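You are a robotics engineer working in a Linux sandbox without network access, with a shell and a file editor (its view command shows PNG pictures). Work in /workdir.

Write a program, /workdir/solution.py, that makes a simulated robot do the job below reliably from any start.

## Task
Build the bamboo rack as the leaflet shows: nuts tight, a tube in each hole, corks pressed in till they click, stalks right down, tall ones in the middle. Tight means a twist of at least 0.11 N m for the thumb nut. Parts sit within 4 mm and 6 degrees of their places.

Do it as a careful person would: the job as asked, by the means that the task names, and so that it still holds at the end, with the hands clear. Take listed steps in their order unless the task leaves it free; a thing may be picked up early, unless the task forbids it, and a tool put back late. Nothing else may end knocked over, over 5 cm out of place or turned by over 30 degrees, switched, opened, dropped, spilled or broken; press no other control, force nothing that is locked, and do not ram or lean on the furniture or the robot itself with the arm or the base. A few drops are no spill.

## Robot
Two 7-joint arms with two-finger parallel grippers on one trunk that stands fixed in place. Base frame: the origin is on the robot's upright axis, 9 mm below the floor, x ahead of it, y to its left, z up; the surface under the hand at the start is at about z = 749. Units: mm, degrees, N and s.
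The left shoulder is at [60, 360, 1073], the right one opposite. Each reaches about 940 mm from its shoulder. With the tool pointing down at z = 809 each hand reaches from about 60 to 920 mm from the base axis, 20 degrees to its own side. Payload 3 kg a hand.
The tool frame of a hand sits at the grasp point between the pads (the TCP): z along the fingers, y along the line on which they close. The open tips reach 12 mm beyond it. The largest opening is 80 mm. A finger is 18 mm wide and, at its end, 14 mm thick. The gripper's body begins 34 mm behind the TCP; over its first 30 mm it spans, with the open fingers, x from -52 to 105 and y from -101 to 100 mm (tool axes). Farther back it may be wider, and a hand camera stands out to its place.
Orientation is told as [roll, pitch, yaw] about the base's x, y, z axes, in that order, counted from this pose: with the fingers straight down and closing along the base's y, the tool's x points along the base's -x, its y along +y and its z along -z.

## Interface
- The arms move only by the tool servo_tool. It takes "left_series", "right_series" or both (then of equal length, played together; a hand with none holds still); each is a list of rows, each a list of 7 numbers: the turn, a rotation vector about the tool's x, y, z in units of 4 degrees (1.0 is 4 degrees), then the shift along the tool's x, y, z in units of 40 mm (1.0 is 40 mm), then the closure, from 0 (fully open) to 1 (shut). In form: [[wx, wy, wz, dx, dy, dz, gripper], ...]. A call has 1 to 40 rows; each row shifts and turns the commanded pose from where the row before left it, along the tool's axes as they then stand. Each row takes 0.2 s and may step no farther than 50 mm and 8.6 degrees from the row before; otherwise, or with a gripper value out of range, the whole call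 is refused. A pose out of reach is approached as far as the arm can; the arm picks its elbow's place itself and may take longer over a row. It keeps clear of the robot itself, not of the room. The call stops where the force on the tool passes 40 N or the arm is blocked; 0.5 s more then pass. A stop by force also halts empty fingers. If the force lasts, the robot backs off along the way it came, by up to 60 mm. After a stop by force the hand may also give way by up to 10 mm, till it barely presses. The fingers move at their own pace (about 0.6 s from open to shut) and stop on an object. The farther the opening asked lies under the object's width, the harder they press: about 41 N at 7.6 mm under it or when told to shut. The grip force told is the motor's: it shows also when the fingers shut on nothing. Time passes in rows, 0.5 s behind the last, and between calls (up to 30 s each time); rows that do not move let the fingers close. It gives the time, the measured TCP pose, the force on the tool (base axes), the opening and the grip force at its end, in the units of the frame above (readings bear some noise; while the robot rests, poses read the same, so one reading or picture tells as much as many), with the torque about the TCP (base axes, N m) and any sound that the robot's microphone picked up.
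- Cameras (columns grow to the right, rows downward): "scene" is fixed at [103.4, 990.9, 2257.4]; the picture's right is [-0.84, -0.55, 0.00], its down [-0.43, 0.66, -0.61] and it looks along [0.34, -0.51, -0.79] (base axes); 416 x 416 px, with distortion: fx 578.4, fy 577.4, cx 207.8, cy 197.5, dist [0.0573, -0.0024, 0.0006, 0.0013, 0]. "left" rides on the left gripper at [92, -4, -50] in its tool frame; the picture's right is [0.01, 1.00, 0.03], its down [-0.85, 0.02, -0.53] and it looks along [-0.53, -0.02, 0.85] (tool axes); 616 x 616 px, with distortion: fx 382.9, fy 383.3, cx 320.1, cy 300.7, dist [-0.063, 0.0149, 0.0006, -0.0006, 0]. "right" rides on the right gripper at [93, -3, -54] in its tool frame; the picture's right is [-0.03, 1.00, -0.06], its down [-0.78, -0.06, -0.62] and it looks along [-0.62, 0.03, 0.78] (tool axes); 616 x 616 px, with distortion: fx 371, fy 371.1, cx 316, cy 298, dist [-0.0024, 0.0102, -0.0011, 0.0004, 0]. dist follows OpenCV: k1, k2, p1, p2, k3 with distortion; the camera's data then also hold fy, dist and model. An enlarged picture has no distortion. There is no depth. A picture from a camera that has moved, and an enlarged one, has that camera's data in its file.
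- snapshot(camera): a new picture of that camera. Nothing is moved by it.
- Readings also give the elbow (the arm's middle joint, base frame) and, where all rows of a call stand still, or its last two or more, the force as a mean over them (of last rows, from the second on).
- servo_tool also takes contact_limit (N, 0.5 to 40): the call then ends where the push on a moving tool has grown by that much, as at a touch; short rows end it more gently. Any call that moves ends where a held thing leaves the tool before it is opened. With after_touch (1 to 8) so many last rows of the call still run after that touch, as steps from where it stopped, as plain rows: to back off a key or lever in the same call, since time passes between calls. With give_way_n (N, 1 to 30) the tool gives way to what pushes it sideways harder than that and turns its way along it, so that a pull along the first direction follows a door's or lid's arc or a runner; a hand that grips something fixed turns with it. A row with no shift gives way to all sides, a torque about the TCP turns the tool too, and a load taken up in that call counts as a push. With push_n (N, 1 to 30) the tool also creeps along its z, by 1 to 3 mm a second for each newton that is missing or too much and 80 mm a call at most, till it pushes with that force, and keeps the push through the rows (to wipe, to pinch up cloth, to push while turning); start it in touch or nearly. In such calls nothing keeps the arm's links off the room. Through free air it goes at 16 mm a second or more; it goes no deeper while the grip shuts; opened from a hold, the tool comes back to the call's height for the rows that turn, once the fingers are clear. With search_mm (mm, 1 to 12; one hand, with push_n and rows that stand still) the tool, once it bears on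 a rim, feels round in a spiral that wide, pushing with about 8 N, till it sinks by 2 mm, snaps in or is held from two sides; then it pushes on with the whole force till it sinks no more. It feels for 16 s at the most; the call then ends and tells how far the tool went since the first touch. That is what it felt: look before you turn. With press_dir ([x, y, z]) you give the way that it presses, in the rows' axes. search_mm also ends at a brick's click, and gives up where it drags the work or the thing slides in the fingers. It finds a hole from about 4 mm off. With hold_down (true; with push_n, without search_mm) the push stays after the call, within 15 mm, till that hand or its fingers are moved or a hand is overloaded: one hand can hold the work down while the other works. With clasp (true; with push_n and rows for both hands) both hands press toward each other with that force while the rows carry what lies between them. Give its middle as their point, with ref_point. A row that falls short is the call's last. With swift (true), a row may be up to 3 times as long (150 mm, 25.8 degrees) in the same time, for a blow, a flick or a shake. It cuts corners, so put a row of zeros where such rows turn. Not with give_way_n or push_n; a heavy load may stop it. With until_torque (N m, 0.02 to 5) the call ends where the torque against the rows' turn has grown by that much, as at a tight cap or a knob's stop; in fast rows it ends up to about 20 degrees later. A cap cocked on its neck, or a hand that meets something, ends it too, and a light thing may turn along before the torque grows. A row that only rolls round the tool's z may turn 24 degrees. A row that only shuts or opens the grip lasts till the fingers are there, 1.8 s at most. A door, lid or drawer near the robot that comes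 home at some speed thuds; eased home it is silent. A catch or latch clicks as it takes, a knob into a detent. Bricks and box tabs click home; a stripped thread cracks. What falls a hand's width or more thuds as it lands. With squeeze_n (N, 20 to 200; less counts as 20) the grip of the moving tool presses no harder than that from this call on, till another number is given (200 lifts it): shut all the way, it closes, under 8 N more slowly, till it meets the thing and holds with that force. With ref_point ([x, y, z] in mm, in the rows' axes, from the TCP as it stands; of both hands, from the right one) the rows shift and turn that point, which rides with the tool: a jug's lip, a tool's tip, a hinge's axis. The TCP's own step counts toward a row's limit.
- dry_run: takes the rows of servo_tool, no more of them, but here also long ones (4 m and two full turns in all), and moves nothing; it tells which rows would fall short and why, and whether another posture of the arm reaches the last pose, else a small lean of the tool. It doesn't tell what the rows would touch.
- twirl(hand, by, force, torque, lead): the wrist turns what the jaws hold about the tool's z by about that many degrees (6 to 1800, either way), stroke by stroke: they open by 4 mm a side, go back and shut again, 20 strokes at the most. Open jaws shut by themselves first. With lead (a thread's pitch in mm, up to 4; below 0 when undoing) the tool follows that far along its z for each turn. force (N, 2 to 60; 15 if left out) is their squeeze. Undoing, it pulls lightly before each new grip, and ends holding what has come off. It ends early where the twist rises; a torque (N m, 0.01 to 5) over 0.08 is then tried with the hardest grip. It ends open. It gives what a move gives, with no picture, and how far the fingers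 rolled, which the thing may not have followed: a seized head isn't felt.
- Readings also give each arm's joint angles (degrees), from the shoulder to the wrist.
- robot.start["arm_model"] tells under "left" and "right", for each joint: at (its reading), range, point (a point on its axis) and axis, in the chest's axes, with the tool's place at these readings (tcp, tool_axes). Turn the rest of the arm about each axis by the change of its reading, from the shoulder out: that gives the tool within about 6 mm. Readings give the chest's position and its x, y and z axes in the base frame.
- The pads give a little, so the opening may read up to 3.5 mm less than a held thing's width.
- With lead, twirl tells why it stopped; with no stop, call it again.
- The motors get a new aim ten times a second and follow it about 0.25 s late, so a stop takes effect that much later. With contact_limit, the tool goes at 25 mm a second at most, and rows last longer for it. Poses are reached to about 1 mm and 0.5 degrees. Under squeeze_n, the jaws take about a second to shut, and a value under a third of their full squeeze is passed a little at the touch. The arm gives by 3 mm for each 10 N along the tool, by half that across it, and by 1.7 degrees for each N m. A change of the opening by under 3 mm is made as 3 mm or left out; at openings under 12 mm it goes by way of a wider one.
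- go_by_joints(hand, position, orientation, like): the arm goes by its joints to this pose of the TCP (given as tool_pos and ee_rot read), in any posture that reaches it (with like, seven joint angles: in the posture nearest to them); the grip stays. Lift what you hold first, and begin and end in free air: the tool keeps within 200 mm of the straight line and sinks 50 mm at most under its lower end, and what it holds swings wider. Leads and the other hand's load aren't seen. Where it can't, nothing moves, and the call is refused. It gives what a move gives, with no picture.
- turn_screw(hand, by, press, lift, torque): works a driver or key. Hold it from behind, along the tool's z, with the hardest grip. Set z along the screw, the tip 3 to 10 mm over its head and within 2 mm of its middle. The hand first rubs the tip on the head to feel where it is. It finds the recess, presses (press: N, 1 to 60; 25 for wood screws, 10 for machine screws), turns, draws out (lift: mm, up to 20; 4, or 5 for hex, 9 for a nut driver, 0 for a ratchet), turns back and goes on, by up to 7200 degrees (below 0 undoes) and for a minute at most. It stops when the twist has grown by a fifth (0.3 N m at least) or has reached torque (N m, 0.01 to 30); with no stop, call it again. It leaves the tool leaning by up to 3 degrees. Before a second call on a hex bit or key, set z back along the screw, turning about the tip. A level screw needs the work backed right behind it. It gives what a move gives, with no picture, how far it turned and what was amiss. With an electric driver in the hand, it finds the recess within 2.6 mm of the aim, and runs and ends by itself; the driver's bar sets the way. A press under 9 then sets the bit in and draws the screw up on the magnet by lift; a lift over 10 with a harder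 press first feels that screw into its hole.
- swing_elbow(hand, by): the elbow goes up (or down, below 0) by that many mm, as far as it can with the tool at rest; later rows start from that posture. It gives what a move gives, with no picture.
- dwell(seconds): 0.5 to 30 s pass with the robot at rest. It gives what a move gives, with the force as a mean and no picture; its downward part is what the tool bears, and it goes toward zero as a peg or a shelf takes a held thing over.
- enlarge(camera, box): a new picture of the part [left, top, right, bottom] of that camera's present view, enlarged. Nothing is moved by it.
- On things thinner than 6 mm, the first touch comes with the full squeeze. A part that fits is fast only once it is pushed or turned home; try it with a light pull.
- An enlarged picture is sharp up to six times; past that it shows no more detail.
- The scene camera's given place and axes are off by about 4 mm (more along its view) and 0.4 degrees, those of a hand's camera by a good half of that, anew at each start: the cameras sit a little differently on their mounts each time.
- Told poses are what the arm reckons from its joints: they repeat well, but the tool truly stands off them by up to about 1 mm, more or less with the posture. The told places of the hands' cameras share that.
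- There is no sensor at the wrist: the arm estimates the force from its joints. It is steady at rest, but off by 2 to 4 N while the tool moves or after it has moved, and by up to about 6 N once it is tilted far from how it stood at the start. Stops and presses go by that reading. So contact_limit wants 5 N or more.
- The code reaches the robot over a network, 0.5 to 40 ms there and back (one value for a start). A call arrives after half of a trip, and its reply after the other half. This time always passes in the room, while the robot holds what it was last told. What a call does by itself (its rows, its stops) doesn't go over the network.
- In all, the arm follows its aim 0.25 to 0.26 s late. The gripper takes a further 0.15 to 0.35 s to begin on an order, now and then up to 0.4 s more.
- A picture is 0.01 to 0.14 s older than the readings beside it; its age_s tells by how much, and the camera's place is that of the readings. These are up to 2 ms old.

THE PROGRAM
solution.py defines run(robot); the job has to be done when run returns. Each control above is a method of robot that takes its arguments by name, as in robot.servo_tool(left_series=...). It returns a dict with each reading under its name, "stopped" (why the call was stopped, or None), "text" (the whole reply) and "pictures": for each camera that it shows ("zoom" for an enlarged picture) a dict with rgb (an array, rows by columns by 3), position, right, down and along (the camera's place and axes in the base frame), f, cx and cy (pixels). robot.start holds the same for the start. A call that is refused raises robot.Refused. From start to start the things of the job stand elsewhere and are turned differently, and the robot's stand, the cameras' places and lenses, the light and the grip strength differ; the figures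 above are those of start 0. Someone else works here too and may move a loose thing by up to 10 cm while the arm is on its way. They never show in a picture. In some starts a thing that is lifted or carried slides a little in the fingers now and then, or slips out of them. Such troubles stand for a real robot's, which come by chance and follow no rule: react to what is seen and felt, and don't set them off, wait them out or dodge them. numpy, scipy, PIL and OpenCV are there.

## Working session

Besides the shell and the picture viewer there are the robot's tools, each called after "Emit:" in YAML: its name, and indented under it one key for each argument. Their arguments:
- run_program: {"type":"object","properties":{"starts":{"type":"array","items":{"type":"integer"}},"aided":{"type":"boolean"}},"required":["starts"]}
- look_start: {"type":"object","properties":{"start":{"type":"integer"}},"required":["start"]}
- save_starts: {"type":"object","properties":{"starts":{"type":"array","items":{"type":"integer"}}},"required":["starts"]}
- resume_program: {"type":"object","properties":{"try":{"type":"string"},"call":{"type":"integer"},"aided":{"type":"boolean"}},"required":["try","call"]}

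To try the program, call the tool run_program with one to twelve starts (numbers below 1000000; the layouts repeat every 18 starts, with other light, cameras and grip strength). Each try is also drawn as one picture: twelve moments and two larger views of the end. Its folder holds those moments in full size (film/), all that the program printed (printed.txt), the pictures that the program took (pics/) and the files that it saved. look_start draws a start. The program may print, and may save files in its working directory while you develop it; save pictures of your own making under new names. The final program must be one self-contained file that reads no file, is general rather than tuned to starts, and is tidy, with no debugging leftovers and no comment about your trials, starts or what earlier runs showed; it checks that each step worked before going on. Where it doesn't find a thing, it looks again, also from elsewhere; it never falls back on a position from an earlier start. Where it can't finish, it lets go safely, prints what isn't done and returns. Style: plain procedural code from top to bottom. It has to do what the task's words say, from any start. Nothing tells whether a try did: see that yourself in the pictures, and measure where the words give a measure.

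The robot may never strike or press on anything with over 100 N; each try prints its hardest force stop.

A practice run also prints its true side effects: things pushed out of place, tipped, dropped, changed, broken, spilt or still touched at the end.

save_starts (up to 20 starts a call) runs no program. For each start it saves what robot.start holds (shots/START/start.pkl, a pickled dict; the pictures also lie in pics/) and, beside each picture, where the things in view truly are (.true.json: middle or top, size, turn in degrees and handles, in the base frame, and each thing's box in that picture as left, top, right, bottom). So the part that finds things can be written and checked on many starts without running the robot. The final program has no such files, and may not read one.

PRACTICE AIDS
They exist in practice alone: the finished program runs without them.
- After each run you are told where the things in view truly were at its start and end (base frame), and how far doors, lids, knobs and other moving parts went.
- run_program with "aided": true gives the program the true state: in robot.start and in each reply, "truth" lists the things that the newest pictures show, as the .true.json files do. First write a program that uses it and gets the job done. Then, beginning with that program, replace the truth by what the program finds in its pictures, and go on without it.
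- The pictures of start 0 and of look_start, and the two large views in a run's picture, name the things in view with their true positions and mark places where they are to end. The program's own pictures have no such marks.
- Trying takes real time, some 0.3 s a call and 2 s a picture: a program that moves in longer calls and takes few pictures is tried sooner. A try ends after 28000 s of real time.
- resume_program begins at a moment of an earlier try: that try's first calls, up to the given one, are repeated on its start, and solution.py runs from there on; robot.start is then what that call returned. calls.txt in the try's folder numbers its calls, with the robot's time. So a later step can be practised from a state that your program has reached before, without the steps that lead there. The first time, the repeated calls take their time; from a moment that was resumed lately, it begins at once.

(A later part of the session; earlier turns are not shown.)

```bash
cd /workdir/dev/src; cat 70_moves.py
```

```text
# ---------------------------------------------------------------- moving and looking

def rest_pose(hand):
    """Where a hand waits: aside, or over its half of the table if it holds something."""
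    if load_of(hand):
        return drawn_in(hand, pose_of([680, now.base.pose[1, 3] + 340 * SIDE[hand], now.table + 280], tool_axes()))
    return pose_of([380, SIDE[hand] * 520, 1150], tool_axes())


def passes(hand, way):
    """Whether a way keeps clear of the other arm."""
    other = OTHER[hand]
    bodies = arm_bodies(other, tool(other), joints(other)) + ([with_leaves(held_part())] if load_of(other) else [])
    margin = clearance(*arm_skin(hand, tool(hand), joints(hand), 80, load_of(hand)), bodies, 45) - 8
    return all(clearance(*arm_skin(hand, pose, angles, 80, load_of(hand)), bodies, margin) >= margin for pose, angles in way)


def retire(hand):
    if miss(hand, rest_pose(hand)) > 20:
        travel(hand, rest_pose(hand), retiring=True)


def travel(hand, goal, width=None, retiring=False):
    """Takes a hand through free air to a pose; the other arm makes room first."""
    way = route(hand, goal, max(opening(hand), width or 0))
    if not passes(hand, way):
        if retiring:
            follow(OTHER[hand], [pose for pose, _ in route(OTHER[hand], rest_pose(OTHER[hand]), opening(OTHER[hand]))])
        else:
            retire(OTHER[hand])
    poses = [pose for pose, _ in way]
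    if width is not None and width > opening(hand) + 3 and len(poses) > 4:
        follow(hand, poses[:3], rest=0)
        poses = poses[3:]
    follow(hand, poses, width)
    check_hold(hand)
    if miss(hand, goal) > 4:
        note("fell short", miss(hand, goal), joints(hand), way[-1][1])
        follow(hand, [shifted(tool(hand), UP * max(0, now.table + 350 - tool(hand)[2, 3]))], contact_limit=15)
        high, posture = ladder(hand, goal, way[-1][1], np.array([now.table + 350]))[0]
        orientation = Rotation.from_matrix(high[:3, :3] @ tool_axes()).as_euler("xyz", degrees=True)
        call("go_by_joints", hand=hand, position=high[:3, 3].tolist(), orientation=orientation.tolist(), like=posture.tolist())
        follow(hand, [pose for pose, _ in route(hand, goal, opening(hand))])
        check_hold(hand)
        if miss(hand, goal) > 4:
            raise Setback("the arm fell short")


def check_hold(hand):
    """Raises a setback if what the hand held has left it."""
    if load_of(hand) and opening(hand) < now.held.width - 5:
        kind, now.held, now.unsure = now.held.kind, None, True
        raise Setback(f"the {kind} slipped out")


def look(hand, point=None, radius=0):
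    """A view from a hand's camera; with a point, enlarged to that many mm around it."""
    hands = [gripper(tool(h), opening(h)) for h in HANDS]
    if point is None:
        return make_view(now.robot.snapshot(camera=hand)["pictures"][hand], hand, hands)
    lens = camera_at(hand, tool(hand))
    half = np.clip(radius / pixel_size(lens, point), lens.size / 12, lens.size / 2 - 1)
    middle = np.clip(project(lens, point), half, lens.size - half)
    box = np.r_[middle - half, middle + half].astype(int).tolist()
    return make_view(now.robot.enlarge(camera=hand, box=box)["pictures"]["zoom"], hand, hands)


def camera_at(hand, pose):
    return placed(now.lens[hand], pose @ now.camera[hand] @ now.camera_error[hand])


def look_from(hand, point, azimuth, elevation, distance):
    pose = drawn_in(hand, view_pose(hand, np.array(point, float), azimuth, elevation, distance))
    travel(hand, shifted(pose, UP * max(0, now.table + 290 - pose[2, 3])), 80)
    return look(hand)


def find_base():
    """Looks over the table until the base shows; gives its rough place and the views taken."""
    views = []
    for aside, hand in product((0, 250, -250), HANDS):
        aim = np.array([710, 80 + aside + 60 * SIDE[hand], now.table])
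        views.append(look_from(hand, aim, -35 * SIDE[hand], 55, 520))
        found = [board for view in views[-2:] for board in find_boards("base", [view], aim, (250, 400), [now.table], True)]
        if hand == HANDS[-1] and found and best_of(found)[0].score > 0.6:
            return best_of(found)[0], views
    raise Setback("the base is nowhere to be seen")


def mat_middle(hand):
    return np.array([740, now.middle + 290 * SIDE[hand], now.table])


def overview():
    """Views of the table from many sides, taken by the free hands."""
    views = []
    for hand in HANDS[::-1]:
        if not load_of(hand):
            retire(OTHER[hand])
            views += [look_from(hand, mat_middle(hand) + SIDE[hand] * aside * Y_AXIS, SIDE[hand] * azimuth, elevation, distance)
                      for aside, azimuth, elevation, distance in SURVEY]
    return views


def survey():
    """Looks at the whole table, calibrates the cameras on it and finds everything."""
    now.base, views = find_base()
    now.middle = now.base.pose[1, 3]
    views += overview()
    points = calibrate(views)
    now.scale = now.base.scale
    base, shifts = thing("base", now.base.pose), grid(span(24, 2), span(24, 2), span(30, 2))
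    base = placed(base, shifted(base.pose, shifts[scores([base], views, shifts, spacing=8.0).argmax()]))
    now.base = refined(base, views, 4, (0.2, 0.2, 3), spacing=4.0, resize=True)
    if now.base.score < 0.5:
        raise Setback("the base is not where it seemed to be")
    now.table = now.base.pose[2, 3]
    centre, reach = np.array([780, now.base.pose[1, 3], now.table]), (300, 640)
    now.parts = [rail for rail in find_boards("rail", views, centre, reach, [now.table + 17.5], True)[:1] if rail.score > 0.6]
    now.scale = now.parts[0].scale if now.parts else now.scale
    now.base = refined(thing("base", now.base.pose), views, 1, (0.2, 0.2, 1), spacing=4.0)
    now.table_edge = find_table_edge(views, now.base.pose[:3, 3])
    now.scenery = find_leaflet(points, views)
    for holder, hand in (("tube holder", "left"), ("stalk holder", "right")):
        mat = find_mat(holder, views, mat_middle(hand))
        now.scenery += mat
        now.rests += [thing("rests", body.pose) for body in mat[:holder == "tube holder"]]
    for kind in ("short stalk", "tube", "cork", "sleeve", "nut"):
        find_missing(kind, views, centre, reach)
    note("survey", now.scale, now.table, [(body.kind, body.pose, body.score) for body in all_but()])
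    show("survey", views[3:7:3] + views[9:13:3], all_but())


def missing(kind):
    """How many parts of a kind are unaccounted for; both kinds of stalk count together."""
    kinds = STEM if kind in STEM else (kind,)
    known = [part.kind for part in now.parts] + [name for name, _, _ in now.mounted]
    return sum(step[0] in kinds for step in STEPS) - sum(name in kinds for name in known)


def find_missing(kind, views, centre, reach):
    if missing(kind) > 0 and kind == "rail":
        heights = now.table + np.array([17.5, 0, 8, 22, 13])
        now.parts += [rail for rail in find_boards(kind, views, centre, reach, heights)[:1] if rail.score > 0.55]
    elif missing(kind) > 0:
        now.parts += (find_long if kind in HOLDER else find_small)(kind, views, centre, reach, all_but(), missing(kind))


def sighted(body, views, others=None, reach=8.0):
    """A resting body, found again near where it was."""
    others, middle = others or all_but(body), pose_of(middle_of(body))
    shifts = grid(span(reach, 0.7), span(reach, 0.7), [0])
    yaws = span(4, 1.0) if body.kind in ("base", "rail") or tilt(body.pose) > 20 else [0]
    turned = [placed(body, middle @ pose_of(0, turn(UP, yaw)) @ inverse(middle) @ body.pose) for yaw in yaws]
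    match = np.array([scores([one], views, shifts, others, 3.0) for one in turned]) - 0.002 * np.linalg.norm(shifts, axis=1)
    yaw, shift = np.unravel_index(match.argmax(), match.shape)
    body = placed(body, shifted(turned[yaw].pose, shifts[shift]))
    body = fit([[body]], [(middle, (2, 2, 0.3), (0.1, 0.1, 2))], views, (1.5, 0.8, 0.5, 0.3), others)[0][0]
    body.score = scores([body], views, others=others)[0]
    return body


def find_rack(views):
    """Finds the rack again, also if it has been moved."""
    base = sighted(now.base, views)
    if base.score < 0.5:
        kind, height = ("rail", RAIL_FOOT) if ("rail", 0, RAIL_FOOT) in now.mounted else ("base", 0)
        for board in find_boards(kind, views, now.base.pose[:3, 3], (250, 250), [now.table + height * now.scale])[:1]:
            yaw = heading(board.pose[:3, 0] * np.sign(board.pose[:3, 0] @ now.base.pose[:3, 0]))
            now.base = thing("base", pose_of([*board.pose[:2, 3], now.table], turn(UP, yaw))) if board.score > 0.35 else now.base
        base = sighted(now.base, views)
    note("rack", base.score, base.pose)
    if base.score < 0.4:
        raise Setback("the rack is nowhere to be seen")
    now.base = base


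def seen_in_place(step, views):
    """How far above its place the views show the part of a step; infinite if they do not show it there."""
    others = [now.base] + [body for other, body in zip(now.mounted, rack()[1:]) if other != step]
    part = thing(step[0], entry_of(step) @ on_base(0, step[2] - ENTRY[step[0]]))
    shifts = grid(span(3, 0.75), span(3, 0.75), np.arange(-2, 9, 0.5))
    match = scores([part], views, shifts, others) - 0.003 * np.linalg.norm(shifts, axis=1)
    seen = refined(placed(part, shifted(part.pose, shifts[match.argmax()])), views, 1, 1, others, reaches=(1.2, 0.8, 0.5, 0.3))
    note("in place", step, seen.score, difference(part.pose, seen.pose) * [1, 1, 1, 57, 57, 57])
    show("check", views[:3], [seen] + others)
    return seen.pose[2, 3] - part.pose[2, 3] if seen.score > 0.35 and tilt(seen.pose) < 5 else np.inf


def take_stock():
    """Looks at the table anew and brings what is known of the rack and the loose parts up to date."""
    views = overview()
    find_rack(views)
    if not now.held:
        for step in list(now.mounted)[-1:]:
            if seen_in_place(step, views) > 3.5 + PROUD.get(step[0], 0):
                del now.mounted[step]
        now.parts = [seen for seen in [sighted(part, views, reach=3.0) for part in now.parts] if seen.score > 0.42]
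        for kind in ("rail", "short stalk", "tube", "cork", "sleeve", "nut"):
            find_missing(kind, views, np.array([740, now.middle, now.table]), (340, 640))
    note("stock", [(body.kind, body.pose, body.score) for body in now.parts])
    show("stock", views[1::3], all_but())
    now.unsure = False


def watch(hand, point, work):
    """Puts a hand where its camera sees a point from the side while the other hand works there in the given poses."""
    other = OTHER[hand]
    worker = [body for pose, angles in zip(work, solve(other, np.array(work), joints(other))[0]) for body in arm_bodies(other, pose, angles)]
    sight = heading(point - camera_at(other, work[0]).pose[:3, 3])
    poses = [tool(hand)] + [view_pose(hand, point, *place) for place in product(range(0, 360, 15), (20, 32), (340, 420, 520))]
    angles, costs = postures(hand, poses)
    for k, pose in enumerate(poses):
        lens = camera_at(hand, pose)
        toward = point - lens.pose[:3, 3]
        marks = point + np.array([[0], [12], [-8]]) * UP
        opaque = [body for body in obstacles() if body.kind in STEM] + [worker[0], gripper(pose, 80)]
        if abs(project(lens, point) / lens.size - 0.5).max() > 0.38 or hidden(marks, lens.pose[:3, 3], opaque)[[0, 2]].any():
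            costs[k] += 10
        costs[k] += (4 * np.cos(np.radians(heading(toward) - sight)) ** 2 + np.linalg.norm(toward) / 150
                     + (k > 0) * (1.5 + abs(angles[k] - joints(hand)).max() / 100))
    for k in np.argsort(costs)[:np.isfinite(costs).sum()]:
        skin = arm_skin(hand, poses[k], angles[k], 80)
        if clearance(*skin, obstacles(), 30) >= 30 and clearance(*skin, worker, 55) >= 55:
            note("watch", hand, k, costs[k], poses[k])
            if k == 0:
                return
            if passes(hand, route(hand, poses[k], 80)):
                return travel(hand, poses[k], 80)
    retire(hand)
```

```bash
cd /workdir/dev/src; cat 80_steps.py
```

```text
# ---------------------------------------------------------------- the job

def lower(hand, depth, limit):
    """Lowers the tool, slowly at first and at last, until it has gone that far or meets something."""
    ways = np.unique(np.clip(np.r_[np.arange(2, 13, 2), np.arange(12, depth - 6, 5), depth - np.arange(0, 7, 2)], 0, depth))
    poses = [shifted(tool(hand), -UP * way) for way in ways]
    return follow(hand, poses, contact_limit=limit)


def pick_up(plan):
    """Looks at the part once more from close by, takes it and lifts it clear."""
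    hand, part = plan.hand, plan.pick.body
    travel(hand, backed(plan.pick.pose, APPROACH), plan.pick.width)
    view = look(hand)
    seen, now.unsure = sighted(part, [view]), True
    note("sighted", part.kind, seen.score, difference(part.pose, seen.pose))
    show("pick", [view], [seen])
    if seen.score < 0.4:
        raise Setback(f"the {part.kind} is not where it was")
    grasp = seen.pose @ inverse(part.pose) @ plan.pick.pose
    follow(hand, [backed(grasp, 35)], pace=15, rest=0)
    if not follow(hand, [backed(grasp, way) for way in (6, 4, 2, 0)], pace=5, contact_limit=8):
        note("touched", miss(hand, grasp))
        if miss(hand, grasp) > 4:
            raise Setback(f"something is in the way of the {part.kind}")
        grasp = shifted(grasp, UP)
    settle(hand, grasp, 0.8)
    set_jaws(hand, 0, squeeze_n=20 if part.kind in STEM else 200)
    if not -4.5 < opening(hand) - plan.grip.width < 2:
        set_jaws(hand, plan.pick.width)
        raise Setback(f"the jaws missed the {part.kind}")
    now.held = Record(hand=hand, kind=part.kind, width=opening(hand), tries=0, pose=inverse(tool(hand)) @ grasp @ inverse(plan.grip.pose))
    now.held.pose[1, 3] = inverse(plan.grip.pose)[1, 3]
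    now.parts, now.unsure = [other for other in now.parts if other is not part], False
    if part.kind != "base":
        follow(hand, [shifted(tool(hand), UP * way) for way in (5, 15, 30, 48)])
        check_hold(hand)


def release(hand, width):
    set_jaws(hand, width)
    now.held = None
    follow(hand, [backed(tool(hand), APPROACH)], pace=20)


def slide_base(plan):
    """Pinches the base between a hole and its edge and slides it to where the arms reach all of it."""
    pick_up(plan)
    follow(plan.hand, [shifted(plan.put.pose, UP)], pace=12)
    pose = held_part().pose
    now.base = thing("base", pose_of([*pose[:2, 3], now.table], turn(UP, heading(pose[:3, 0]))))
    release(plan.hand, plan.put.width)
    seen = sighted(now.base, [look(plan.hand)])
    note("slid", seen.score, difference(now.base.pose, seen.pose) * [1, 1, 1, 57, 57, 57])
    now.base, now.unsure = (seen, False) if seen.score > 0.6 else (now.base, True)


def set_down(put):
    hand = now.held.hand
    travel(hand, shifted(put.pose, UP * 25))
    lower(hand, 25.5, 6)
    now.parts.append(thing(now.held.kind, put.body.pose))
    release(hand, put.width)


def search_hold(views):
    """Finds roughly how the held part lies in the fingers and where the rack stands."""
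    hand, part, group = tool(now.held.hand), held_part(), rack()
    shifts = grid(span(8, 0.7), [0], span(10, 0.7)) @ hand[:3, :3].T
    angles = span(0 if part.kind in ("nut", "cork") else 12, 1.5)
    swings = [thing(part.kind, hand @ pose_of(0, turn(Y_AXIS, angle)) @ now.held.pose) for angle in angles]
    match = np.array([scores([body], views, shifts, group) for body in swings])
    match -= 0.004 * (np.linalg.norm(shifts, axis=1) + abs(angles)[:, None])
    swing, shift = np.unravel_index(match.argmax(), match.shape)
    now.held.pose = inverse(hand) @ shifted(swings[swing].pose, shifts[shift])
    shifts = grid(span(6, 0.7), span(6, 0.7), [0])
    now.base = placed(now.base, shifted(now.base.pose, shifts[scores(group, views, shifts, [held_part()]).argmax()]))


def measure_hold(views, step):
    """Fits the held part, the rack and the part that is to take it in to the views, and notes where they are."""
    hand, host = tool(now.held.hand), host_of(step)
    in_fingers = (hand, (1.5, 0.7, 1.5), (0.5, 0.5 if step[0] in ("nut", "cork") else 2, 0.5))
    (part,), group = fit([[held_part()], rack()], [in_fingers, (now.base.pose, (2, 2, 0.7), (0.1, 0.1, 1))], views, (1.5, 0.8))
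    k = list(now.mounted).index(host) + 1 if host else 0
    play = (entry_of(step), (1, 1, 0.3), (0.7, 0.7, 0) if group[k].kind in ("tube", "cork") else 0.1)
    (part,), (group[k],) = fit([[part], [group[k]]], [in_fingers, play], views, (1.2, 0.8, 0.5, 0.3), group[:k] + group[k + 1:], 1.5)
    part.score, rack_score = scores([part], views, others=group)[0], scores(group, views, others=[part])[0]
    note("measured", part.score, difference(now.held.pose, inverse(hand) @ part.pose) * [1, 1, 1, 57, 57, 57], "rack", rack_score, difference(now.base.pose, group[0].pose) * [1, 1, 1, 57, 57, 57], "host", scores([group[k]], views, others=[part] + group[:k] + group[k + 1:])[0], difference(rack()[k].pose, group[k].pose) * [1, 1, 1, 57, 57, 57])
    show("align", views, [part] + group)
    if rack_score < 0.35:
        now.unsure = True
        raise Setback("the rack is not where it was")
    now.held.pose, now.base = inverse(hand) @ part.pose, group[0]
    if host:
        now.mounted[host] = inverse(now.base.pose) @ group[k].pose
    return part.score


def line_up(step):
    """Brings the held part upright and exactly over its seat; gives the tool's pose at which its foot meets the rack."""
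    hand, kind = now.held.hand, step[0]
    clear = False
    for _ in range(5):
        spots = to_world(entry_of(step), [[now.scale * end, 0, 0] for end in (RODS if kind == "rail" else (0,))])
        views = [look(hand)] + [look(OTHER[hand], spot + UP * length_of(kind) / 5, 42 + length_of(kind) / 4) for spot in spots]
        if not clear:
            search_hold(views)
        clear = measure_hold(views, step) > 0.35
        part, entry = held_part().pose, entry_of(step)
        if kind == "rail":
            entry = entry @ pose_of(0, turn(UP, 0 if entry[:3, 0] @ part[:3, 0] > 0 else 180))
        else:
            entry[:3, :3] = turn_onto(part[:3, 2], UP) @ part[:3, :3]
        error, goal = difference(part, entry), entry @ inverse(now.held.pose)
        note("error", error * [1, 1, 1, 57, 57, 57])
        settle(hand, shifted(goal, UP * HOVER / 2), 0.5)
        check_hold(hand)
        if clear and np.hypot(*error[:2]) < 1.2 and np.degrees(np.linalg.norm(error[3:])) < 1.5:
            return goal
    raise Setback(f"the {kind} would not line up")


def mount(put):
    """Takes the held part to its seat, lowers it in and sees that it is there."""
    hand, step = now.held.hand, put.body.step
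    kind, depth = step[0], entry_of(step)[2, 3] - put.body.pose[2, 3]
    now.held.tries += 1
    travel(hand, shifted(put.pose, UP * (depth + HOVER)))
    watch(OTHER[hand], entry_of(step)[:3, 3] + UP * HOVER / 2, [tool(hand), put.pose, backed(put.pose, APPROACH)])
    home, now.clicked = shifted(line_up(step), -UP * depth), False
    for limit in (9, 13):
        lower(hand, tool(hand)[2, 3] - home[2, 3] + 1.2, limit)
        short = tool(hand)[2, 3] - home[2, 3]
        note("inserted", difference(home, tool(hand)))
        if short < 3 or short > depth - 3:
            break
    if short > 3 and opening(hand) > now.held.width - 5 and (short > depth / 2 or now.held.tries == 1):
        follow(hand, [shifted(home, UP * (depth + HOVER))], pace=6)
        raise Setback(f"the {kind} would not go in")
    now.mounted[step] = inverse(now.base.pose) @ entry_of(step) @ on_base(0, step[2] - ENTRY[kind])
    if kind == "cork" and not now.clicked:
        press(hand, 27)
    now.unfastened = step if kind == "nut" or (kind == "cork" and not now.clicked) else None
    release(hand, put.width)
    now.unsure = proud(hand, step) > 3 + PROUD.get(kind, 0)


def proud(hand, step):
    """How far above its place a mounted part is, as the hand over it and the watching one see it."""
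    middle = middle_of(thing(step[0], now.base.pose @ now.mounted[step]))
    return seen_in_place(step, [look(hand), look(OTHER[hand], middle, 150 if step[0] == "rail" else 35 + length_of(step[0]) / 2)])


def press(hand, force):
    follow(hand, [], rest=12, push_n=force, press_dir=(-UP @ tool(hand)[:3, :3]).tolist())
    follow(hand, [shifted(tool(hand), UP * 0.5)])


def go_over(step, height, width):
    """Brings the handier arm's tool, pointing down, over a mounted part; gives the hand and its pose that high above the part's foot."""
    part = thing(step[0], now.base.pose @ now.mounted[step] @ on_base(0, PROUD[step[0]]))
    part, grip = placed(part, pose_of(part.pose[:3, 3])), Record(pose=pose_of(UP * height, tool_axes()), width=width)
    around = [body for body in obstacles() if np.linalg.norm(body.pose[:3, 3] - part.pose[:3, 3]) > 10]
    ways = [(easiest(stance, around), hand) for hand in HANDS for stance in stances(hand, part, [grip])]
    best, hand = min(ways, key=lambda way: way[0].cost + np.linalg.norm((tool(way[1]) - part.pose)[:3, 3]) / 100, default=(None, None))
    if not best or np.isinf(best.cost):
        raise Setback(f"the {step[0]} is out of reach")
    travel(hand, backed(best.pose, 22), width and width + 10)
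    spins = range(0, 360, 45) if step[0] == "nut" else (0,)
    watch(OTHER[hand], middle_of(part), [best.pose @ pose_of(0, turn(UP, spin)) for spin in spins])
    seen = sighted(part, [look(hand), look(OTHER[hand], middle_of(part), 45)], around)
    note("over", seen.score, difference(part.pose, seen.pose))
    return hand, shifted(best.pose, (seen.pose - part.pose)[:3, 3] * [1, 1, 0] * (seen.score > 0.4))


def press_cork(step):
    """Presses a cork in with the shut fingertips until it clicks."""
    hand, touch = go_over(step, length_of("cork") + 12, 0)
    settle(hand, backed(touch, 6), 0.8)
    lower(hand, 8, 8)
    press(hand, 30)
    if not now.clicked:
        follow(hand, [backed(touch, -16)], pace=0.7, contact_limit=33)
    follow(hand, [backed(touch, 30)], pace=15)
    if not now.clicked and proud(hand, step) > 0.8:
        raise Setback("a cork would not click")


def tighten(step):
    """Screws a nut down its rod until the twist rises, and goes on with a firm grip until the fingers slip."""
    grip = next(way for way in grips("nut") if way.lean == 0)
    hand, grasp = go_over(step, grip.pose[2, 3], grip.width)
    thread, rolled = PROUD["nut"] * now.scale, 0
    for _ in range(4):
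        gap = min(proud(hand, step), thread)
        follow(hand, [backed(grasp, gap - thread)], pace=5, contact_limit=9)
        while rolled < 360 * (gap / PITCH + 2):
            reply = call("twirl", hand=hand, by=1800, lead=PITCH, torque=TWIST)
            rolled += reply["fingers rolled"] + 1
            if reply["stopped"]:
                break
        grasp = pose_of([*tool(hand)[:2, 3], grasp[2, 3]], tool(hand)[:3, :3])
        if proud(hand, step) < 1.5:
            call("twirl", hand=hand, by=float(np.clip(360 * (gap / PITCH + 1) - rolled, 100, 450)), force=25)
            return follow(hand, [backed(tool(hand), 30)], pace=15)
        call("twirl", hand=hand, by=-120)
        set_jaws(hand, grip.width + 10)
        rolled = 0
    raise Setback("a nut would not go down")


def advance():
    """Does the next thing that the job needs."""
    seats = open_seats()
    checkpoint([seat.step for seat in seats])
    if now.unsure:
        take_stock()
    elif now.unfastened in now.mounted:
        (tighten if now.unfastened[0] == "nut" else press_cork)(now.unfastened)
        now.unfastened = None
    elif now.held:
        put = (now.held.tries < 3 and plan_put(seats)) or plan_put(free_spots(held_part()))
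        if not put:
            raise Setback(f"there is no place for the {now.held.kind}")
        (mount if hasattr(put.body, "step") else set_down)(put)
    elif not now.mounted and (plan := plan_base()):
        slide_base(plan)
    else:
        now.unsure = True
        plan = plan_step(seats)
        now.unsure = False
        note("plan", plan.pick.body.kind, plan.hand, "lean", plan.grip.lean, plan.grip.pose[:3, 3], "pick", plan.pick.pose, plan.pick.width, plan.pick.cost, "put", plan.put.pose, plan.put.width, plan.put.cost, hasattr(plan.put.body, "step"))
        pick_up(plan)
        (mount if hasattr(plan.put.body, "step") else set_down)(plan.put)


def build():
    setbacks = 0
    while (open_seats() or now.unsure or now.unfastened in now.mounted) and setbacks < 4:
        try:
            advance()
        except (Setback, now.robot.Refused) as setback:
            print("Trying again:", setback)
            note("SETBACK", setback)
            setbacks += 1
    for hand in HANDS:
        retire(hand)


def run(robot):
    start = robot.start
    vars(now).update(robot=robot, read=dict(start), arms=start["arm_model"], closure=dict.fromkeys(HANDS, 0.0),
                     chest=pose_of(start["chest position"], np.transpose(start["chest axes"])), scale=1.0, table=745.0,
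                     camera_error=dict.fromkeys(HANDS, np.eye(4)), scenery=[], rests=[], parts=[], mounted={},
                     held=None, unfastened=None, unsure=False, clicked=False)
    now.base = thing("base", pose_of([700, 0, now.table]))
    now.lens = {hand: make_view(start["pictures"][hand], hand, []) for hand in HANDS}
    now.camera = {hand: inverse(tool(hand)) @ now.lens[hand].pose for hand in HANDS}
    survey()
    build()
```

```bash
cd /workdir; ls runs; ls runs/018*; cat runs/018*/log.txt | head -30; cat runs/018*/printed.txt | head; echo; cat runs/016*/log.txt | grep -vE " pic |survey" | cut -c1-220 | sed -n 30,140p
```

```text
002_start1
004_start0
005_start0
006_start0
006_start2
007_start0
007_start1
007_start10
007_start11
007_start2
007_start3
007_start4
007_start5
007_start6
007_start7
007_start8
007_start9
008_start12
008_start13
008_start14
008_start15
008_start16
008_start17
009_start14
010_start14
011_start1
012_start1
013_start1
014_start1
015_start1
016_start19
017_start19
018_start19
calls.txt
film
film.png
log.txt
printed.txt
solution.py
  82   212 #60 <[652.1 30.4 899] z[0.01 0 -1] x123>
       225 #61 . servo l 8 [[push_n 9] [search_mm 2] [press_dir [0 -0.01 1]]] -> [652.3 30.1 819.1] F[0.1 -0.6 0.4] w0.0 
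  90   225 #61 <[652.3 30.1 819.1] z[0.01 0 -1] x123>
  90   225 #61 END

 111    98 #41 sighted sleeve 0.85 [-0.08 0.42 -0.15 -0 -0 -0]
        99 #42 . servo l 2 [] -> [606.4 292.1 834.5] F[1.1 -1.2 0.9] w27.6 
       102 #43 . servo l 10 [[contact_limit 8]] -> [606.7 291.3 799.3] F[-1.1 -0.9 -1.1] w27.6 
       103 #44 . servo l 2 [[squeeze_n 200]] -> [606.8 291.3 799.3] F[-1.2 -0.8 -1.2] w12.9 
       104 #45 . servo l 5 [] -> [606.5 291.3 846.6] F[-1.7 -1.5 -0.3] w12.9 
       110 #46 . servo r 25 [] -> [380 -519.7 1151] F[-1.1 0.5 -0.3] w43.8 
       112 #47 . servo l 6 [] -> [590.9 127.7 896.2] F[-0.6 -0.3 -1.5] w12.7 
 124   112 #47 watch right 34 4.4 <[545 -53.7 1024.8] z[0.12 0.45 -0.88] x-105>
       113 #48 . servo r 3 [] -> [454 -450.4 1135] F[-1.8 2.8 0.8] w43.8 
       116 #49 . servo r 14 [] -> [546.5 -53.9 1024.8] F[-1.3 1.8 -1] w79.8 
 131   116 #51 measured 0.88 [-0.03 0.46 -0.22 -0.15 0.22 0] rack 0.81 [0.06 -0.2 -0.2 -0.02 -0.09 -0.05] host 0.81 [0.06 -0.2 -0.2 -0.02 -0.09 -0.05]
 131   116 #51 error [0.34 -1.2 -13.6 0.07 0.06 0]
       118 #52 . servo l 2 [] -> [591.6 126.6 888.1] F[-0.7 -1.6 -0.7] w12.7 
       119 #53 . servo l 2 [] -> [592.1 127.7 888.8] F[-0.7 -2.6 -0.1] w12.7 
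       120 #54 . servo l 2 [] -> [591.7 126.7 887.9] F[-1.6 -1.5 0.1] w12.7 
 136   120 #56 measured 0.87 [-0.01 0 -0.05 0.03 0.08 0] rack 0.8 [-0.09 0.07 -0.06 -0.04 -0.02 -0.01] host 0.8 [-0.09 0.07 -0.06 -0.04 -0.02 -0.01]
 136   120 #56 error [-0.17 0.75 -5.56 0.07 -0.02 -0]
       121 #57 . servo l 2 [] -> [590.9 127.3 888.8] F[-1.5 -1.4 -1.2] w12.7 
       122 #58 . servo l 2 [] -> [592 128.6 888.2] F[-2 -1.7 -0.8] w12.7 
       123 #59 . servo l 2 [] -> [591.2 127 888.2] F[-0.7 -1.1 -2] w12.7 
       125 #60 . servo l 22 [[contact_limit 9]] -> [591.7 126.4 871] F[-1 0.7 0.4] w12.7 stopped in row 9 (left hand): CONTACT
 141   125 #60 inserted [0.19 -0.99 58.8 -0 0 -0]
       126 #61 . servo l 19 [[contact_limit 13]] -> [591.9 126.2 871] F[-0.4 0.2 0.7] w12.7 stopped in row 5 (left hand): CONTACT
 144   126 #61 inserted [0.39 -1.19 58.8 -0 0 -0]
       128 #62 . servo l 5 [] -> [590.3 127.5 893.8] F[-0.8 -1 0] w12.7 
 146   128 #62 SETBACK the sleeve would not go in
 146   128 #62 ===== [[sleeve 112.5 21] [sleeve -112.5 21]]
       129 #63 . servo l 2 [] -> [591.8 128 894.7] F[-1 0.2 0.3] w12.7 
 148   129 #63 watch right 0 2.39 <[546.5 -54.3 1025] z[0.12 0.45 -0.88] x-105>
 150   129 #65 measured 0.85 [-0.07 -0.34 0.3 0.02 -0.29 0] rack 0.81 [0.44 -0.06 0.1 0.01 -0 0.08] host 0.81 [0.44 -0.06 0.1 0.01 -0 0.08]
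 150   129 #65 error [0.23 -1.1 -12.7 -0.75 -0.89 -0]
       131 #66 . servo l 2 [] -> [591.3 126.5 888.3] F[-1.8 -2 -1.6] w12.7 
       132 #67 . servo l 2 [] -> [591.7 127.3 888.1] F[-2.3 -2.2 -1.8] w12.7 
       136 #68 . servo l 22 [[contact_limit 9]] -> [591.9 127.5 812.6] F[-2.3 -1.3 3.6] w12.7 
 159   136 #68 inserted [0.53 0.03 0.69 -0 -0 -0]
       138 #69 . servo l 2 [] -> [591.9 127.6 812.5] F[-1 -1.8 -0.6] w28.7 
       139 #70 . servo l 4 [] -> [590.1 128.2 865] F[-0.1 -0.5 -1.3] w28.7 
 163   139 #72 in place [sleeve 112.5 21] 0.84 [0.26 0.21 0.81 -0.03 0.12 -0]
 163   139 #72 ===== [[sleeve -112.5 21]]
 166   139 #72 plan sleeve left lean 45 [9.06 0 42.1] pick <[722.1 337.7 798.3] z[0.7 -0.12 -0.71] x-9> 18.7 16.3 put <[717.7 -58.2 811.9] z[-0.24 -0.67 -0.71] x-110> 27.7 9.27 True
       150 #73 . servo l 34 [] -> [683.6 344 836.9] F[-1.6 -0.1 2] w18.7 
 173   150 #74 sighted sleeve 0.82 [-0.26 -0.3 -0.05 -0 -0 -0]
       151 #75 . servo l 2 [] -> [697.4 342.2 822.8] F[-2.1 -1.3 0.9] w18.7 
       154 #76 . servo l 10 [[contact_limit 8]] -> [721.7 337.6 798.6] F[-1.7 -1.3 -1.2] w18.7 
       155 #77 . servo l 2 [[squeeze_n 200]] -> [721.7 337.6 798.6] F[-2 -0.9 -1.6] w12.3 
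       157 #78 . servo l 5 [] -> [722.1 337.9 846.2] F[-1.9 -0.7 -0.3] w12.3 
       161 #79 . servo r 17 [] -> [379.6 -520.3 1150.1] F[-0.4 1.8 0.7] w79.8 
       166 #80 . servo l 24 [] -> [716.5 -58 895.4] F[1.3 -0.6 -1.9] w12.3 
 189   166 #80 watch right 5 6.5 <[459.4 -69.1 1067.3] z[0.47 0 -0.88] x180>
       170 #81 . servo r 16 [] -> [460.6 -69.5 1065.9] F[-1 2.3 3.4] w79.8 
 195   170 #83 measured 0.31 [-0.19 0.15 0.46 -0.22 -1.4 -0.22] rack 0.59 [0.89 -0.07 0.22 0.17 0.01 0.02] host 0.59 [0.89 -0.07 0.22 0.17 0.01 0.02]
 195   170 #83 error [1.61 -0.14 -14.6 0.36 -0.48 -0]
       171 #84 . servo l 2 [] -> [717.4 -58.3 887.3] F[0.1 -2.1 -0.4] w12.3 
 198   171 #86 measured 0.39 [0.12 0.19 0.83 0.08 0.03 0.11] rack 0.62 [0.36 -0.49 0.24 0.1 -0.02 0] host 0.62 [0.36 -0.49 0.24 0.1 -0.02 0]
 198   171 #86 error [0.04 -0.17 -6.03 -0.23 0.11 0]
       176 #87 . servo l 22 [[contact_limit 9]] -> [718.7 -58.9 812] F[-1.7 2 2.5] w12.3 
 204   176 #87 inserted [1.18 -0.6 0.92 0 -0 0]
       178 #88 . servo l 2 [] -> [718.6 -58.8 812] F[-0.6 1.4 -1.5] w27.3 
       179 #89 . servo l 4 [] -> [731.3 -23.1 848.8] F[-0.5 0 -0.5] w27.3 
 208   179 #91 in place [sleeve -112.5 21] 0.76 [0.89 -0.27 1.45 -0.22 0.26 0]
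 208   179 #91 ===== [[rail 0 69]]
 208   179 #91 plan rail left lean 0 [0 0 7.4] pick <[687.4 349.6 773.1] z[0 0 -1] x83> 57.3 9.16 put <[652.8 30.2 826.5] z[0 0 -1] x122> 57.3 7.51 True
       181 #92 . servo l 3 [] -> [731.5 -22.4 902.7] F[0.1 0 -0.7] w27.3 
       188 #93 . servo l 34 [] -> [688 349.4 828.4] F[-0.9 -1.1 0.6] w57.3 
 214   188 #94 sighted rail 0.95 [-0.19 -0.09 -0.01 0 -0 -0]
       189 #95 . servo l 2 [] -> [686.7 349.8 807.9] F[-0.5 0.6 -1.3] w57.3 
       192 #96 . servo l 10 [[contact_limit 8]] -> [687.2 349.6 772.9] F[-1.1 -1.1 -0.7] w57.3 
       194 #97 . servo l 2 [[squeeze_n 200]] -> [687.2 349.6 772.9] F[-1 -1.1 -0.6] w43.0 
       195 #98 . servo l 5 [] -> [687.1 349.8 820.4] F[-0.6 -0.8 -2.1] w43.0 
       199 #99 . servo r 16 [] -> [378.1 -520.3 1149.1] F[0.8 2.4 -1.9] w79.8 
       203 #100 . servo l 18 [] -> [652 30.9 859.9] F[-0.6 -1.7 0.1] w43.0 
 228   203 #100 watch right 28 5.34 <[561.2 -133.2 1025.1] z[0.23 0.41 -0.88] x-120>
       207 #101 . servo r 14 [] -> [562.8 -133.1 1026.3] F[0.4 0.2 1.8] w79.8 
 235   207 #104 measured 0.69 [0.04 0.53 -0.51 0.52 -0.09 -0.16] rack 0.68 [-0.05 0.17 -0.68 -0.2 0.16 0.26] host 0.71 [-0.05 0.17 -0.68 -0.2 0.16 0.26]
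 235   207 #104 error [0.98 -1.39 -13.9 0.28 -0.1 0.73]
       208 #105 . servo l 2 [] -> [653.4 29.2 852.5] F[-2.3 -0.5 -1.1] w43.0 
       209 #106 . servo l 2 [] -> [653.4 29.1 852.5] F[-2.5 -1.2 -0.9] w43.0 
       210 #107 . servo l 2 [] -> [652.5 29.9 852.5] F[-2.1 -0.9 -0.2] w43.0 
 241   210 #110 measured 0.7 [-0.12 -0.03 0.19 0.07 -0.05 0.03] rack 0.68 [-0.8 -0.89 0.43 -0.19 0.16 0.33] host 0.72 [-0.8 -0.89 0.43 -0.19 0.16 0.33]
 241   210 #110 error [0.1 -0.67 -5.69 0.09 -0.02 0.19]
       212 #111 . servo l 2 [] -> [653.4 29.4 851.9] F[-1.4 0.7 -0.6] w43.0 
       212 #112 . servo l 2 [] -> [652.2 28.9 853] F[-0.8 1 -0.4] w43.0 
       213 #113 . servo l 2 [] -> [652.6 29.6 852.8] F[0 0.6 0.1] w43.0 
       216 #114 . servo l 13 [[contact_limit 9]] -> [652.9 29.7 830.9] F[-0.6 0.2 -1.2] w43.0 stopped in row 13 (left hand): CONTACT
 249   216 #114 inserted [0.3 0.48 5.15 0 -0 -0]
       218 #115 . servo l 8 [[contact_limit 13]] -> [653.3 29.3 830.8] F[-0.9 0.8 -1.5] w43.0 stopped in row 8 (left hand): CONTACT
 252   218 #115 inserted [0.7 0.08 5.05 0 -0 -0]
       220 #116 . servo l 6 [] -> [653 29.5 858.2] F[-0.4 0.1 -1.8] w43.0 
 255   220 #116 SETBACK the rail would not go in
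 255   220 #116 ===== [[rail 0 69]]
       221 #117 . servo l 2 [] -> [652.1 28.4 859.2] F[-0.1 0.1 -0.8] w43.0 
 256   221 #117 watch right 0 3.27 <[563 -133.6 1026.7] z[0.24 0.4 -0.88] x-120>
 259   221 #120 measured 0.69 [0.14 -0.12 -0.97 0.09 0.72 -0.09] rack 0.76 [0.11 0.01 -0.68 -0.14 0.13 -0.17] host 0.77 [0.11 0.01 -0.68 -0.14 0.13 -0.17]
 259   221 #120 error [1.8 1.58 -13.3 -1.66 -1.29 -0.16]
       223 #121 . servo l 3 [] -> [653.6 30.9 852.2] F[-0.9 -0.9 -0.2] w43.0 
       224 #122 . servo l 2 [] -> [653.9 30.5 851.7] F[-0.9 -0.8 -1.4] w43.0 
 264   224 #125 measured 0.73 [-0.03 0.11 0 0.06 0.05 -0] rack 0.73 [-0.47 -0.4 0.43 -0.05 0.05 0.11] host 0.75 [-0.47 -0.4 0.43 -0.05 0.05 0.11]
 264   224 #125 error [-0.68 -0.66 -5.4 -0.01 0.27 -0.06]
       225 #126 . servo l 2 [] -> [653.5 29.7 851.6] F[-0.5 -0.5 -0.8] w43.0 
       226 #127 . servo l 2 [] -> [653.6 29.8 852.6] F[-0.8 -0.8 -2.1] w43.0 
       227 #128 . servo l 2 [] -> [652.9 29.6 852.1] F[-1.1 -0.5 -2.8] w43.0 
       230 #129 . servo l 13 [[contact_limit 9]] -> [653.1 29.4 832.9] F[-1.4 -0.9 0.3] w42.9 stopped in row 11 (left hand): CONTACT
 271   230 #129 inserted [-0.15 -0.44 7.66 0 -0 -0]
       232 #130 . servo l 9 [[contact_limit 13]] -> [653.2 29.4 832.9] F[-2.1 -1.3 0.3] w42.9 stopped in row 7 (left hand): CONTACT
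 274   232 #130 inserted [-0.05 -0.44 7.66 0 -0 -0]
       233 #131 . servo l 2 [] -> [653.1 29.4 832.9] F[-2.4 -1.4 0.4] w58.9 
       234 #132 . servo l 4 [] -> [651 31.7 887.9] F[0.6 0.1 -2.3] w58.9 
 278   234 #134 in place [rail 0 69] 0.86 [-0.44 -0.25 5.34 2.2 0.53 -0.01]
 278   234 #134 ===== [[nut 112.5 77.5] [nut -112.5 77.5]]
       239 #135 . servo l 20 [] -> [378.2 517.6 1150.7] F[-2.6 -0.2 -0.8] w58.9 
       242 #136 . servo r 11 [] -> [618.3 14.8 1041.4] F[-2.9 0.4 -0.7] w79.8 
```

```bash
cd /workdir; cat runs/017*/log.txt | cut -c1-400; cat dev/t5.py; cat dev/lib.py; cat dev/dm.py
```

```text
  92   125 #60 <[591.6 126.8 871.1] z[0 0 -1] x160>
       130 #61 . servo l 8 [[push_n 9] [search_mm 2] [press_dir [0 0 1]]] -> [591.9 127.1 812.9] F[-1.6 0.2 0.4] w12.7 the left tool went since the first touch: [0.1, 0.5, -58.1] | stopped in row 8 (left hand): it sank and bears again, or is held from two sides; the commanded pose is now the measured one
 100   130 #61 <[591.9 127.1 812.9] z[0.01 0 -1] x160>
 100   130 #61 END
from lib import *
def world(s):
    V,pts,T,O,C=fixed(s); C[0]=780; f=f'/workdir/data/{s}/world.pkl'
    st=pickle.load(open(f'/workdir/shots/{s}/start.pkl','rb'))
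    vars(now).update(read=st,arms=st['arm_model'],chest=pose_of(st['chest position'],np.transpose(st['chest axes'])),mounted={},held=None,parts=[O[1]],rests=[thing('rests',O[2].pose)])
    if not os.path.exists(f):
        for kind in ("short stalk", "tube", "cork", "sleeve", "nut"): find_missing(kind,V,C,(300,640))
        pickle.dump(([(b.kind,b.pose) for b in now.parts],find_table_edge(V,O[0].pose[:3,3])),open(f,'wb')); print(s,len(now.parts),[c for c in cmp(now.parts,T).split(',') if 'XXX' in c])
    P,now.table_edge=pickle.load(open(f,'rb')); now.parts=[thing(*p) for p in P]
    err=now.camera_error; now.camera_error=dict.fromkeys(HANDS,np.eye(4))
    now.lens = {hand: make_view(st["pictures"][hand], hand, []) for hand in HANDS}
    now.camera = {hand: inverse(tool(hand)) @ now.lens[hand].pose for hand in HANDS}; now.camera_error=err
    return V
def desc(p): return '%s%s l%d h%d c%.0f/%.0f'%(p.hand[0].upper(),'' if hasattr(p.put.body,'step') else '>RELAY',p.grip.lean,p.grip.pose[2,3],p.pick.cost,p.put.cost-getattr(p.put.body,'cost',0))
if __name__=='__main__':
  for s in map(int,sys.argv[1:]):
    world(s); t0=time.time(); out=[]; p=plan_base(); hands=[]
    if p: out.append('BASE %s %s'%(np.round(difference(now.base.pose,p.put.body.pose)[[0,1,5]]*[1,1,57.3]),desc(p))); old=now.base; now.base=thing('base',p.put.body.pose); hands=[old]
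    out.append('strain %.1f'%rack_strain(now.base.pose)); last=None
    cv2.imwrite(f'/workdir/view/top{s}.png',topview(hands,title=s)[::-1,::-1,::-1])
    for n in range(30):
        seats=open_seats()
        if not seats: break
        t=time.time()
        try: p=plan_step(seats)
        except Setback as e:
            out.append('FAIL(%s)'%e); seat=seats[0]; cv2.imwrite(f'/workdir/view/fail{s}.png',topview(title=s)[::-1,::-1,::-1])
        else:
            k=p.pick.body.kind; out.append(('' if k==last else k.upper()[:5]+' ')+desc(p)+(' %.0fs'%(time.time()-t) if time.time()-t>8 else '')); last=k
            now.parts=[q for q in now.parts if q is not p.pick.body]; seat=p.put.body
        if hasattr(seat,'step'): now.mounted[seat.step]=inverse(now.base.pose)@seat.pose
        else: now.parts.append(thing(seat.kind,seat.pose))
    print(s,'%.0fs'%(time.time()-t0),'; '.join(out),flush=True)
import glob,pickle,os,sys,time,json
os.environ.setdefault('OMP_NUM_THREADS','1'); os.environ.setdefault('OPENBLAS_NUM_THREADS','1')
for _f in sorted(glob.glob('/workdir/dev/src/*.py')): exec(compile(open(_f).read(),_f,'exec'))
np.set_printoptions(precision=2,suppress=True,linewidth=170)
NAMES={'rack base':'base','brass sleeve':'sleeve','tube rail':'rail','glass tube':'tube','short bamboo stalk':'short stalk','tall bamboo stalk':'tall stalk','thumb nut':'nut','cork':'cork'}
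def load(s,tags=('first','survey')):
    A=pickle.load(open(f'/workdir/data/{s}/pics.pkl','rb'))
    now.scale=1.0; now.camera_error={h:np.eye(4) for h in HANDS}
    def hands(p):
        if 'read' not in p: return [gripper(pose_of(*p['tool']),80)]
        return [gripper(pose_of(p['read'][h+'_tool_pos'],tool_axes(*p['read'][h+'_ee_rot'])),80) for h in HANDS]
    V=[make_view(p,p['cam'],hands(p)) for p in A if p['tag'] in ('first','survey')]
    f=f'/workdir/data/{s}/cal2.pkl'
    if os.path.exists(f):
        poses,now.camera_error,pts=pickle.load(open(f,'rb'))
        for v,p in zip(V,poses): v.pose=p
    else:
        pts=calibrate(V); pickle.dump(([v.pose for v in V],now.camera_error,pts),open(f,'wb'))
    if 'geo' in tags: V=[make_view(p,p['cam'],hands(p)) for p in A if p['tag']=='geo' and 'box' in p]
    T=[dict(t,kind=NAMES[t['name']]) for t in A[0]['truth']]
    return V,pts,T
def draw(view,bodies,k=1,col=(255,0,255),spacing=None,im=None):
    if im is None: im=cv2.resize(view.rgb,None,fx=k,fy=k,interpolation=cv2.INTER_CUBIC)
    for b in bodies:
        sp=spacing or max(.5,5*pixel_size(view,b.pose[:3,3])/k)
        P,_=shown_edges(view,[b],sp,[o for o in bodies if o is not b])
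        for u in project(view,P): cv2.circle(im,(int(((u[0]+.5)*k-.5)*8),int(((u[1]+.5)*k-.5)*8)),5,col,-1,cv2.LINE_AA,3)
    return im
def sheet(ims,cols,size=None,out='/workdir/view/m.png',tags=None):
    c=[]
    for i,im in enumerate(ims):
        im=np.ascontiguousarray(im[::-1,::-1])
        if size: im=cv2.resize(im,(size,size),interpolation=cv2.INTER_AREA)
        if tags: cv2.putText(im,str(tags[i]),(4,16),0,.5,(255,0,0),2)
        c.append(im)
    while len(c)%cols: c.append(0*c[0])
    cv2.imwrite(out,np.vstack([np.hstack(c[i:i+cols]) for i in range(0,len(c),cols)])[...,::-1])
def cmp(found,T):
    out=[]
    for b in found:
        m=middle_of(b); c=[t for t in T if t['kind']==b.kind]
        t=min(c,key=lambda t:np.linalg.norm(np.array(t['centre'])-m)) if c else None
        e=np.linalg.norm(np.array(t['centre'])-m) if t else 99
        out.append('%s%.2f/%s%s'%(b.kind[0] if 'stalk' in b.kind else '',b.score,'%.1f'%e if e<20 else '?' if b.kind=='cork' else 'XXX',' t%d'%tilt(b.pose) if tilt(b.pose)>3 else ''))
    return ', '.join(out)
def fixed(s):
    V,pts,T=load(s); f=f'/workdir/data/{s}/fixed.pkl'; c=np.array(T[0]['centre'],float)
    if not os.path.exists(f):
        base=find_boards('base',V,c,(100,100),[T[0]['foot_top_z'][0]],True)[0]; now.scale=base.scale; now.table=base.pose[2,3]
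        L=c+[0,290,0];R=c+[0,-290,0]; L[0]=R[0]=730
        rail=find_boards('rail',V,L,(200,200),[now.table+18],True)[0]; now.scale=rail.scale
        sc=find_mat('tube holder',V,L)+find_mat('stalk holder',V,R)
        pickle.dump((now.scale,now.table,[(b.kind,b.pose) for b in [base,rail]+sc]),open(f,'wb'))
    now.scale,now.table,B=pickle.load(open(f,'rb')); B=[thing(*b) for b in B]; now.base=B[0]; B+=find_leaflet(pts,V); now.scenery=B[2:]
    return V,pts,T,B,np.array([730,c[1],0])
exec(open('/workdir/dev/debug.py').read().split('def note')[0].replace('open("log.txt", "w")','None'))
def note(*a): print(*[_f(x) for x in a])
def show(*a): pass
def checkpoint(*a): pass
def state(run,n):
    vars(now).update(pickle.load(open(f'/workdir/runs/{run}/state{n}.pkl','rb')))
def shot(run,n):
    d=pickle.load(open(f'/workdir/runs/{run}/d{n:03d}.pkl','rb')); vars(now).update(d['state']); V=[]
    for v in d['views']:
        w=make_view(dict(rgb=cv2.imdecode(v['jpg'],1),f=v['f'],cx=v['centre'][0],cy=v['centre'][1],right=X_AXIS,down=Y_AXIS,along=UP,position=UP),v['hand'],v['hands']); w.pose=v['pose']; V.append(w)
    return V,d['bodies']
COL={'base':(150,90,40),'rail':(190,110,70),'sleeve':(220,170,0),'nut':(255,0,0),'tube':(0,170,200),'cork':(200,0,200),'short stalk':(0,200,0),'tall stalk':(0,110,0),'mat':(215,215,225),'leaflet':(170,170,170),'hand':(0,0,255)}
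def topview(extra=(),k=0.7,title=''):
    y0=now.scenery[0].pose[1,3]-290; im=np.full((int(620*k),int(1000*k),3),255,np.uint8)
    px=lambda P:np.int32(np.c_[(y0+500-P[:,1])*k,(1040-P[:,0])*k])
    for b in sorted(obstacles(),key=lambda b:b.kind!='mat')+list(extra):
        for s in b.solids:
            h=cv2.convexHull(px(to_world(b.pose,surface([s],5)))); c=COL.get(b.kind,(90,90,90))
            if b.kind in('hand','leaflet') or 'holder' in b.kind or any(b is e for e in extra): cv2.polylines(im,[h],True,c,1)
            else: cv2.fillPoly(im,[h],c)
    a=np.radians(np.arange(-80,80,2))
    for h in HANDS: cv2.polylines(im,[px(shoulder(h)[:2]+790*np.c_[np.cos(a),np.sin(a)])],False,(255,150,150),1)
    cv2.polylines(im,[px(to_world(now.table_edge,[[0,-700,0],[0,700,0]]))],False,(0,0,0),1)
    cv2.putText(im,str(title),(4,20),0,.7,(0,0,0),2); return im[::-1,::-1]
"""dm.py RUN height n1 n2 ... : montage of debug pictures"""
import cv2,sys,glob,numpy as np
r,h=sys.argv[1],int(sys.argv[2]); T=[]
for n in sys.argv[3:]:
    n,_,sel=n.partition(':')
    f=glob.glob(f'/workdir/runs/{r}*/d{int(n):03d}_*.jpg')[0]; im=cv2.imread(f); s=len(im)
    for k in range(im.shape[1]//s):
        if sel and str(k) not in sel: continue
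        t=cv2.resize(im[:,k*s:k*s+s],(h,h),interpolation=cv2.INTER_AREA); cv2.putText(t,f.split('/')[-1][1:-4],(4,16),0,.55,(0,0,255),2); T.append(t)
c=min(len(T),max(1,1500//h))
while len(T)%c: T.append(T[0]*0)
cv2.imwrite('/workdir/view/m.png',np.vstack([np.hstack(T[i:i+c]) for i in range(0,len(T),c)]))
```

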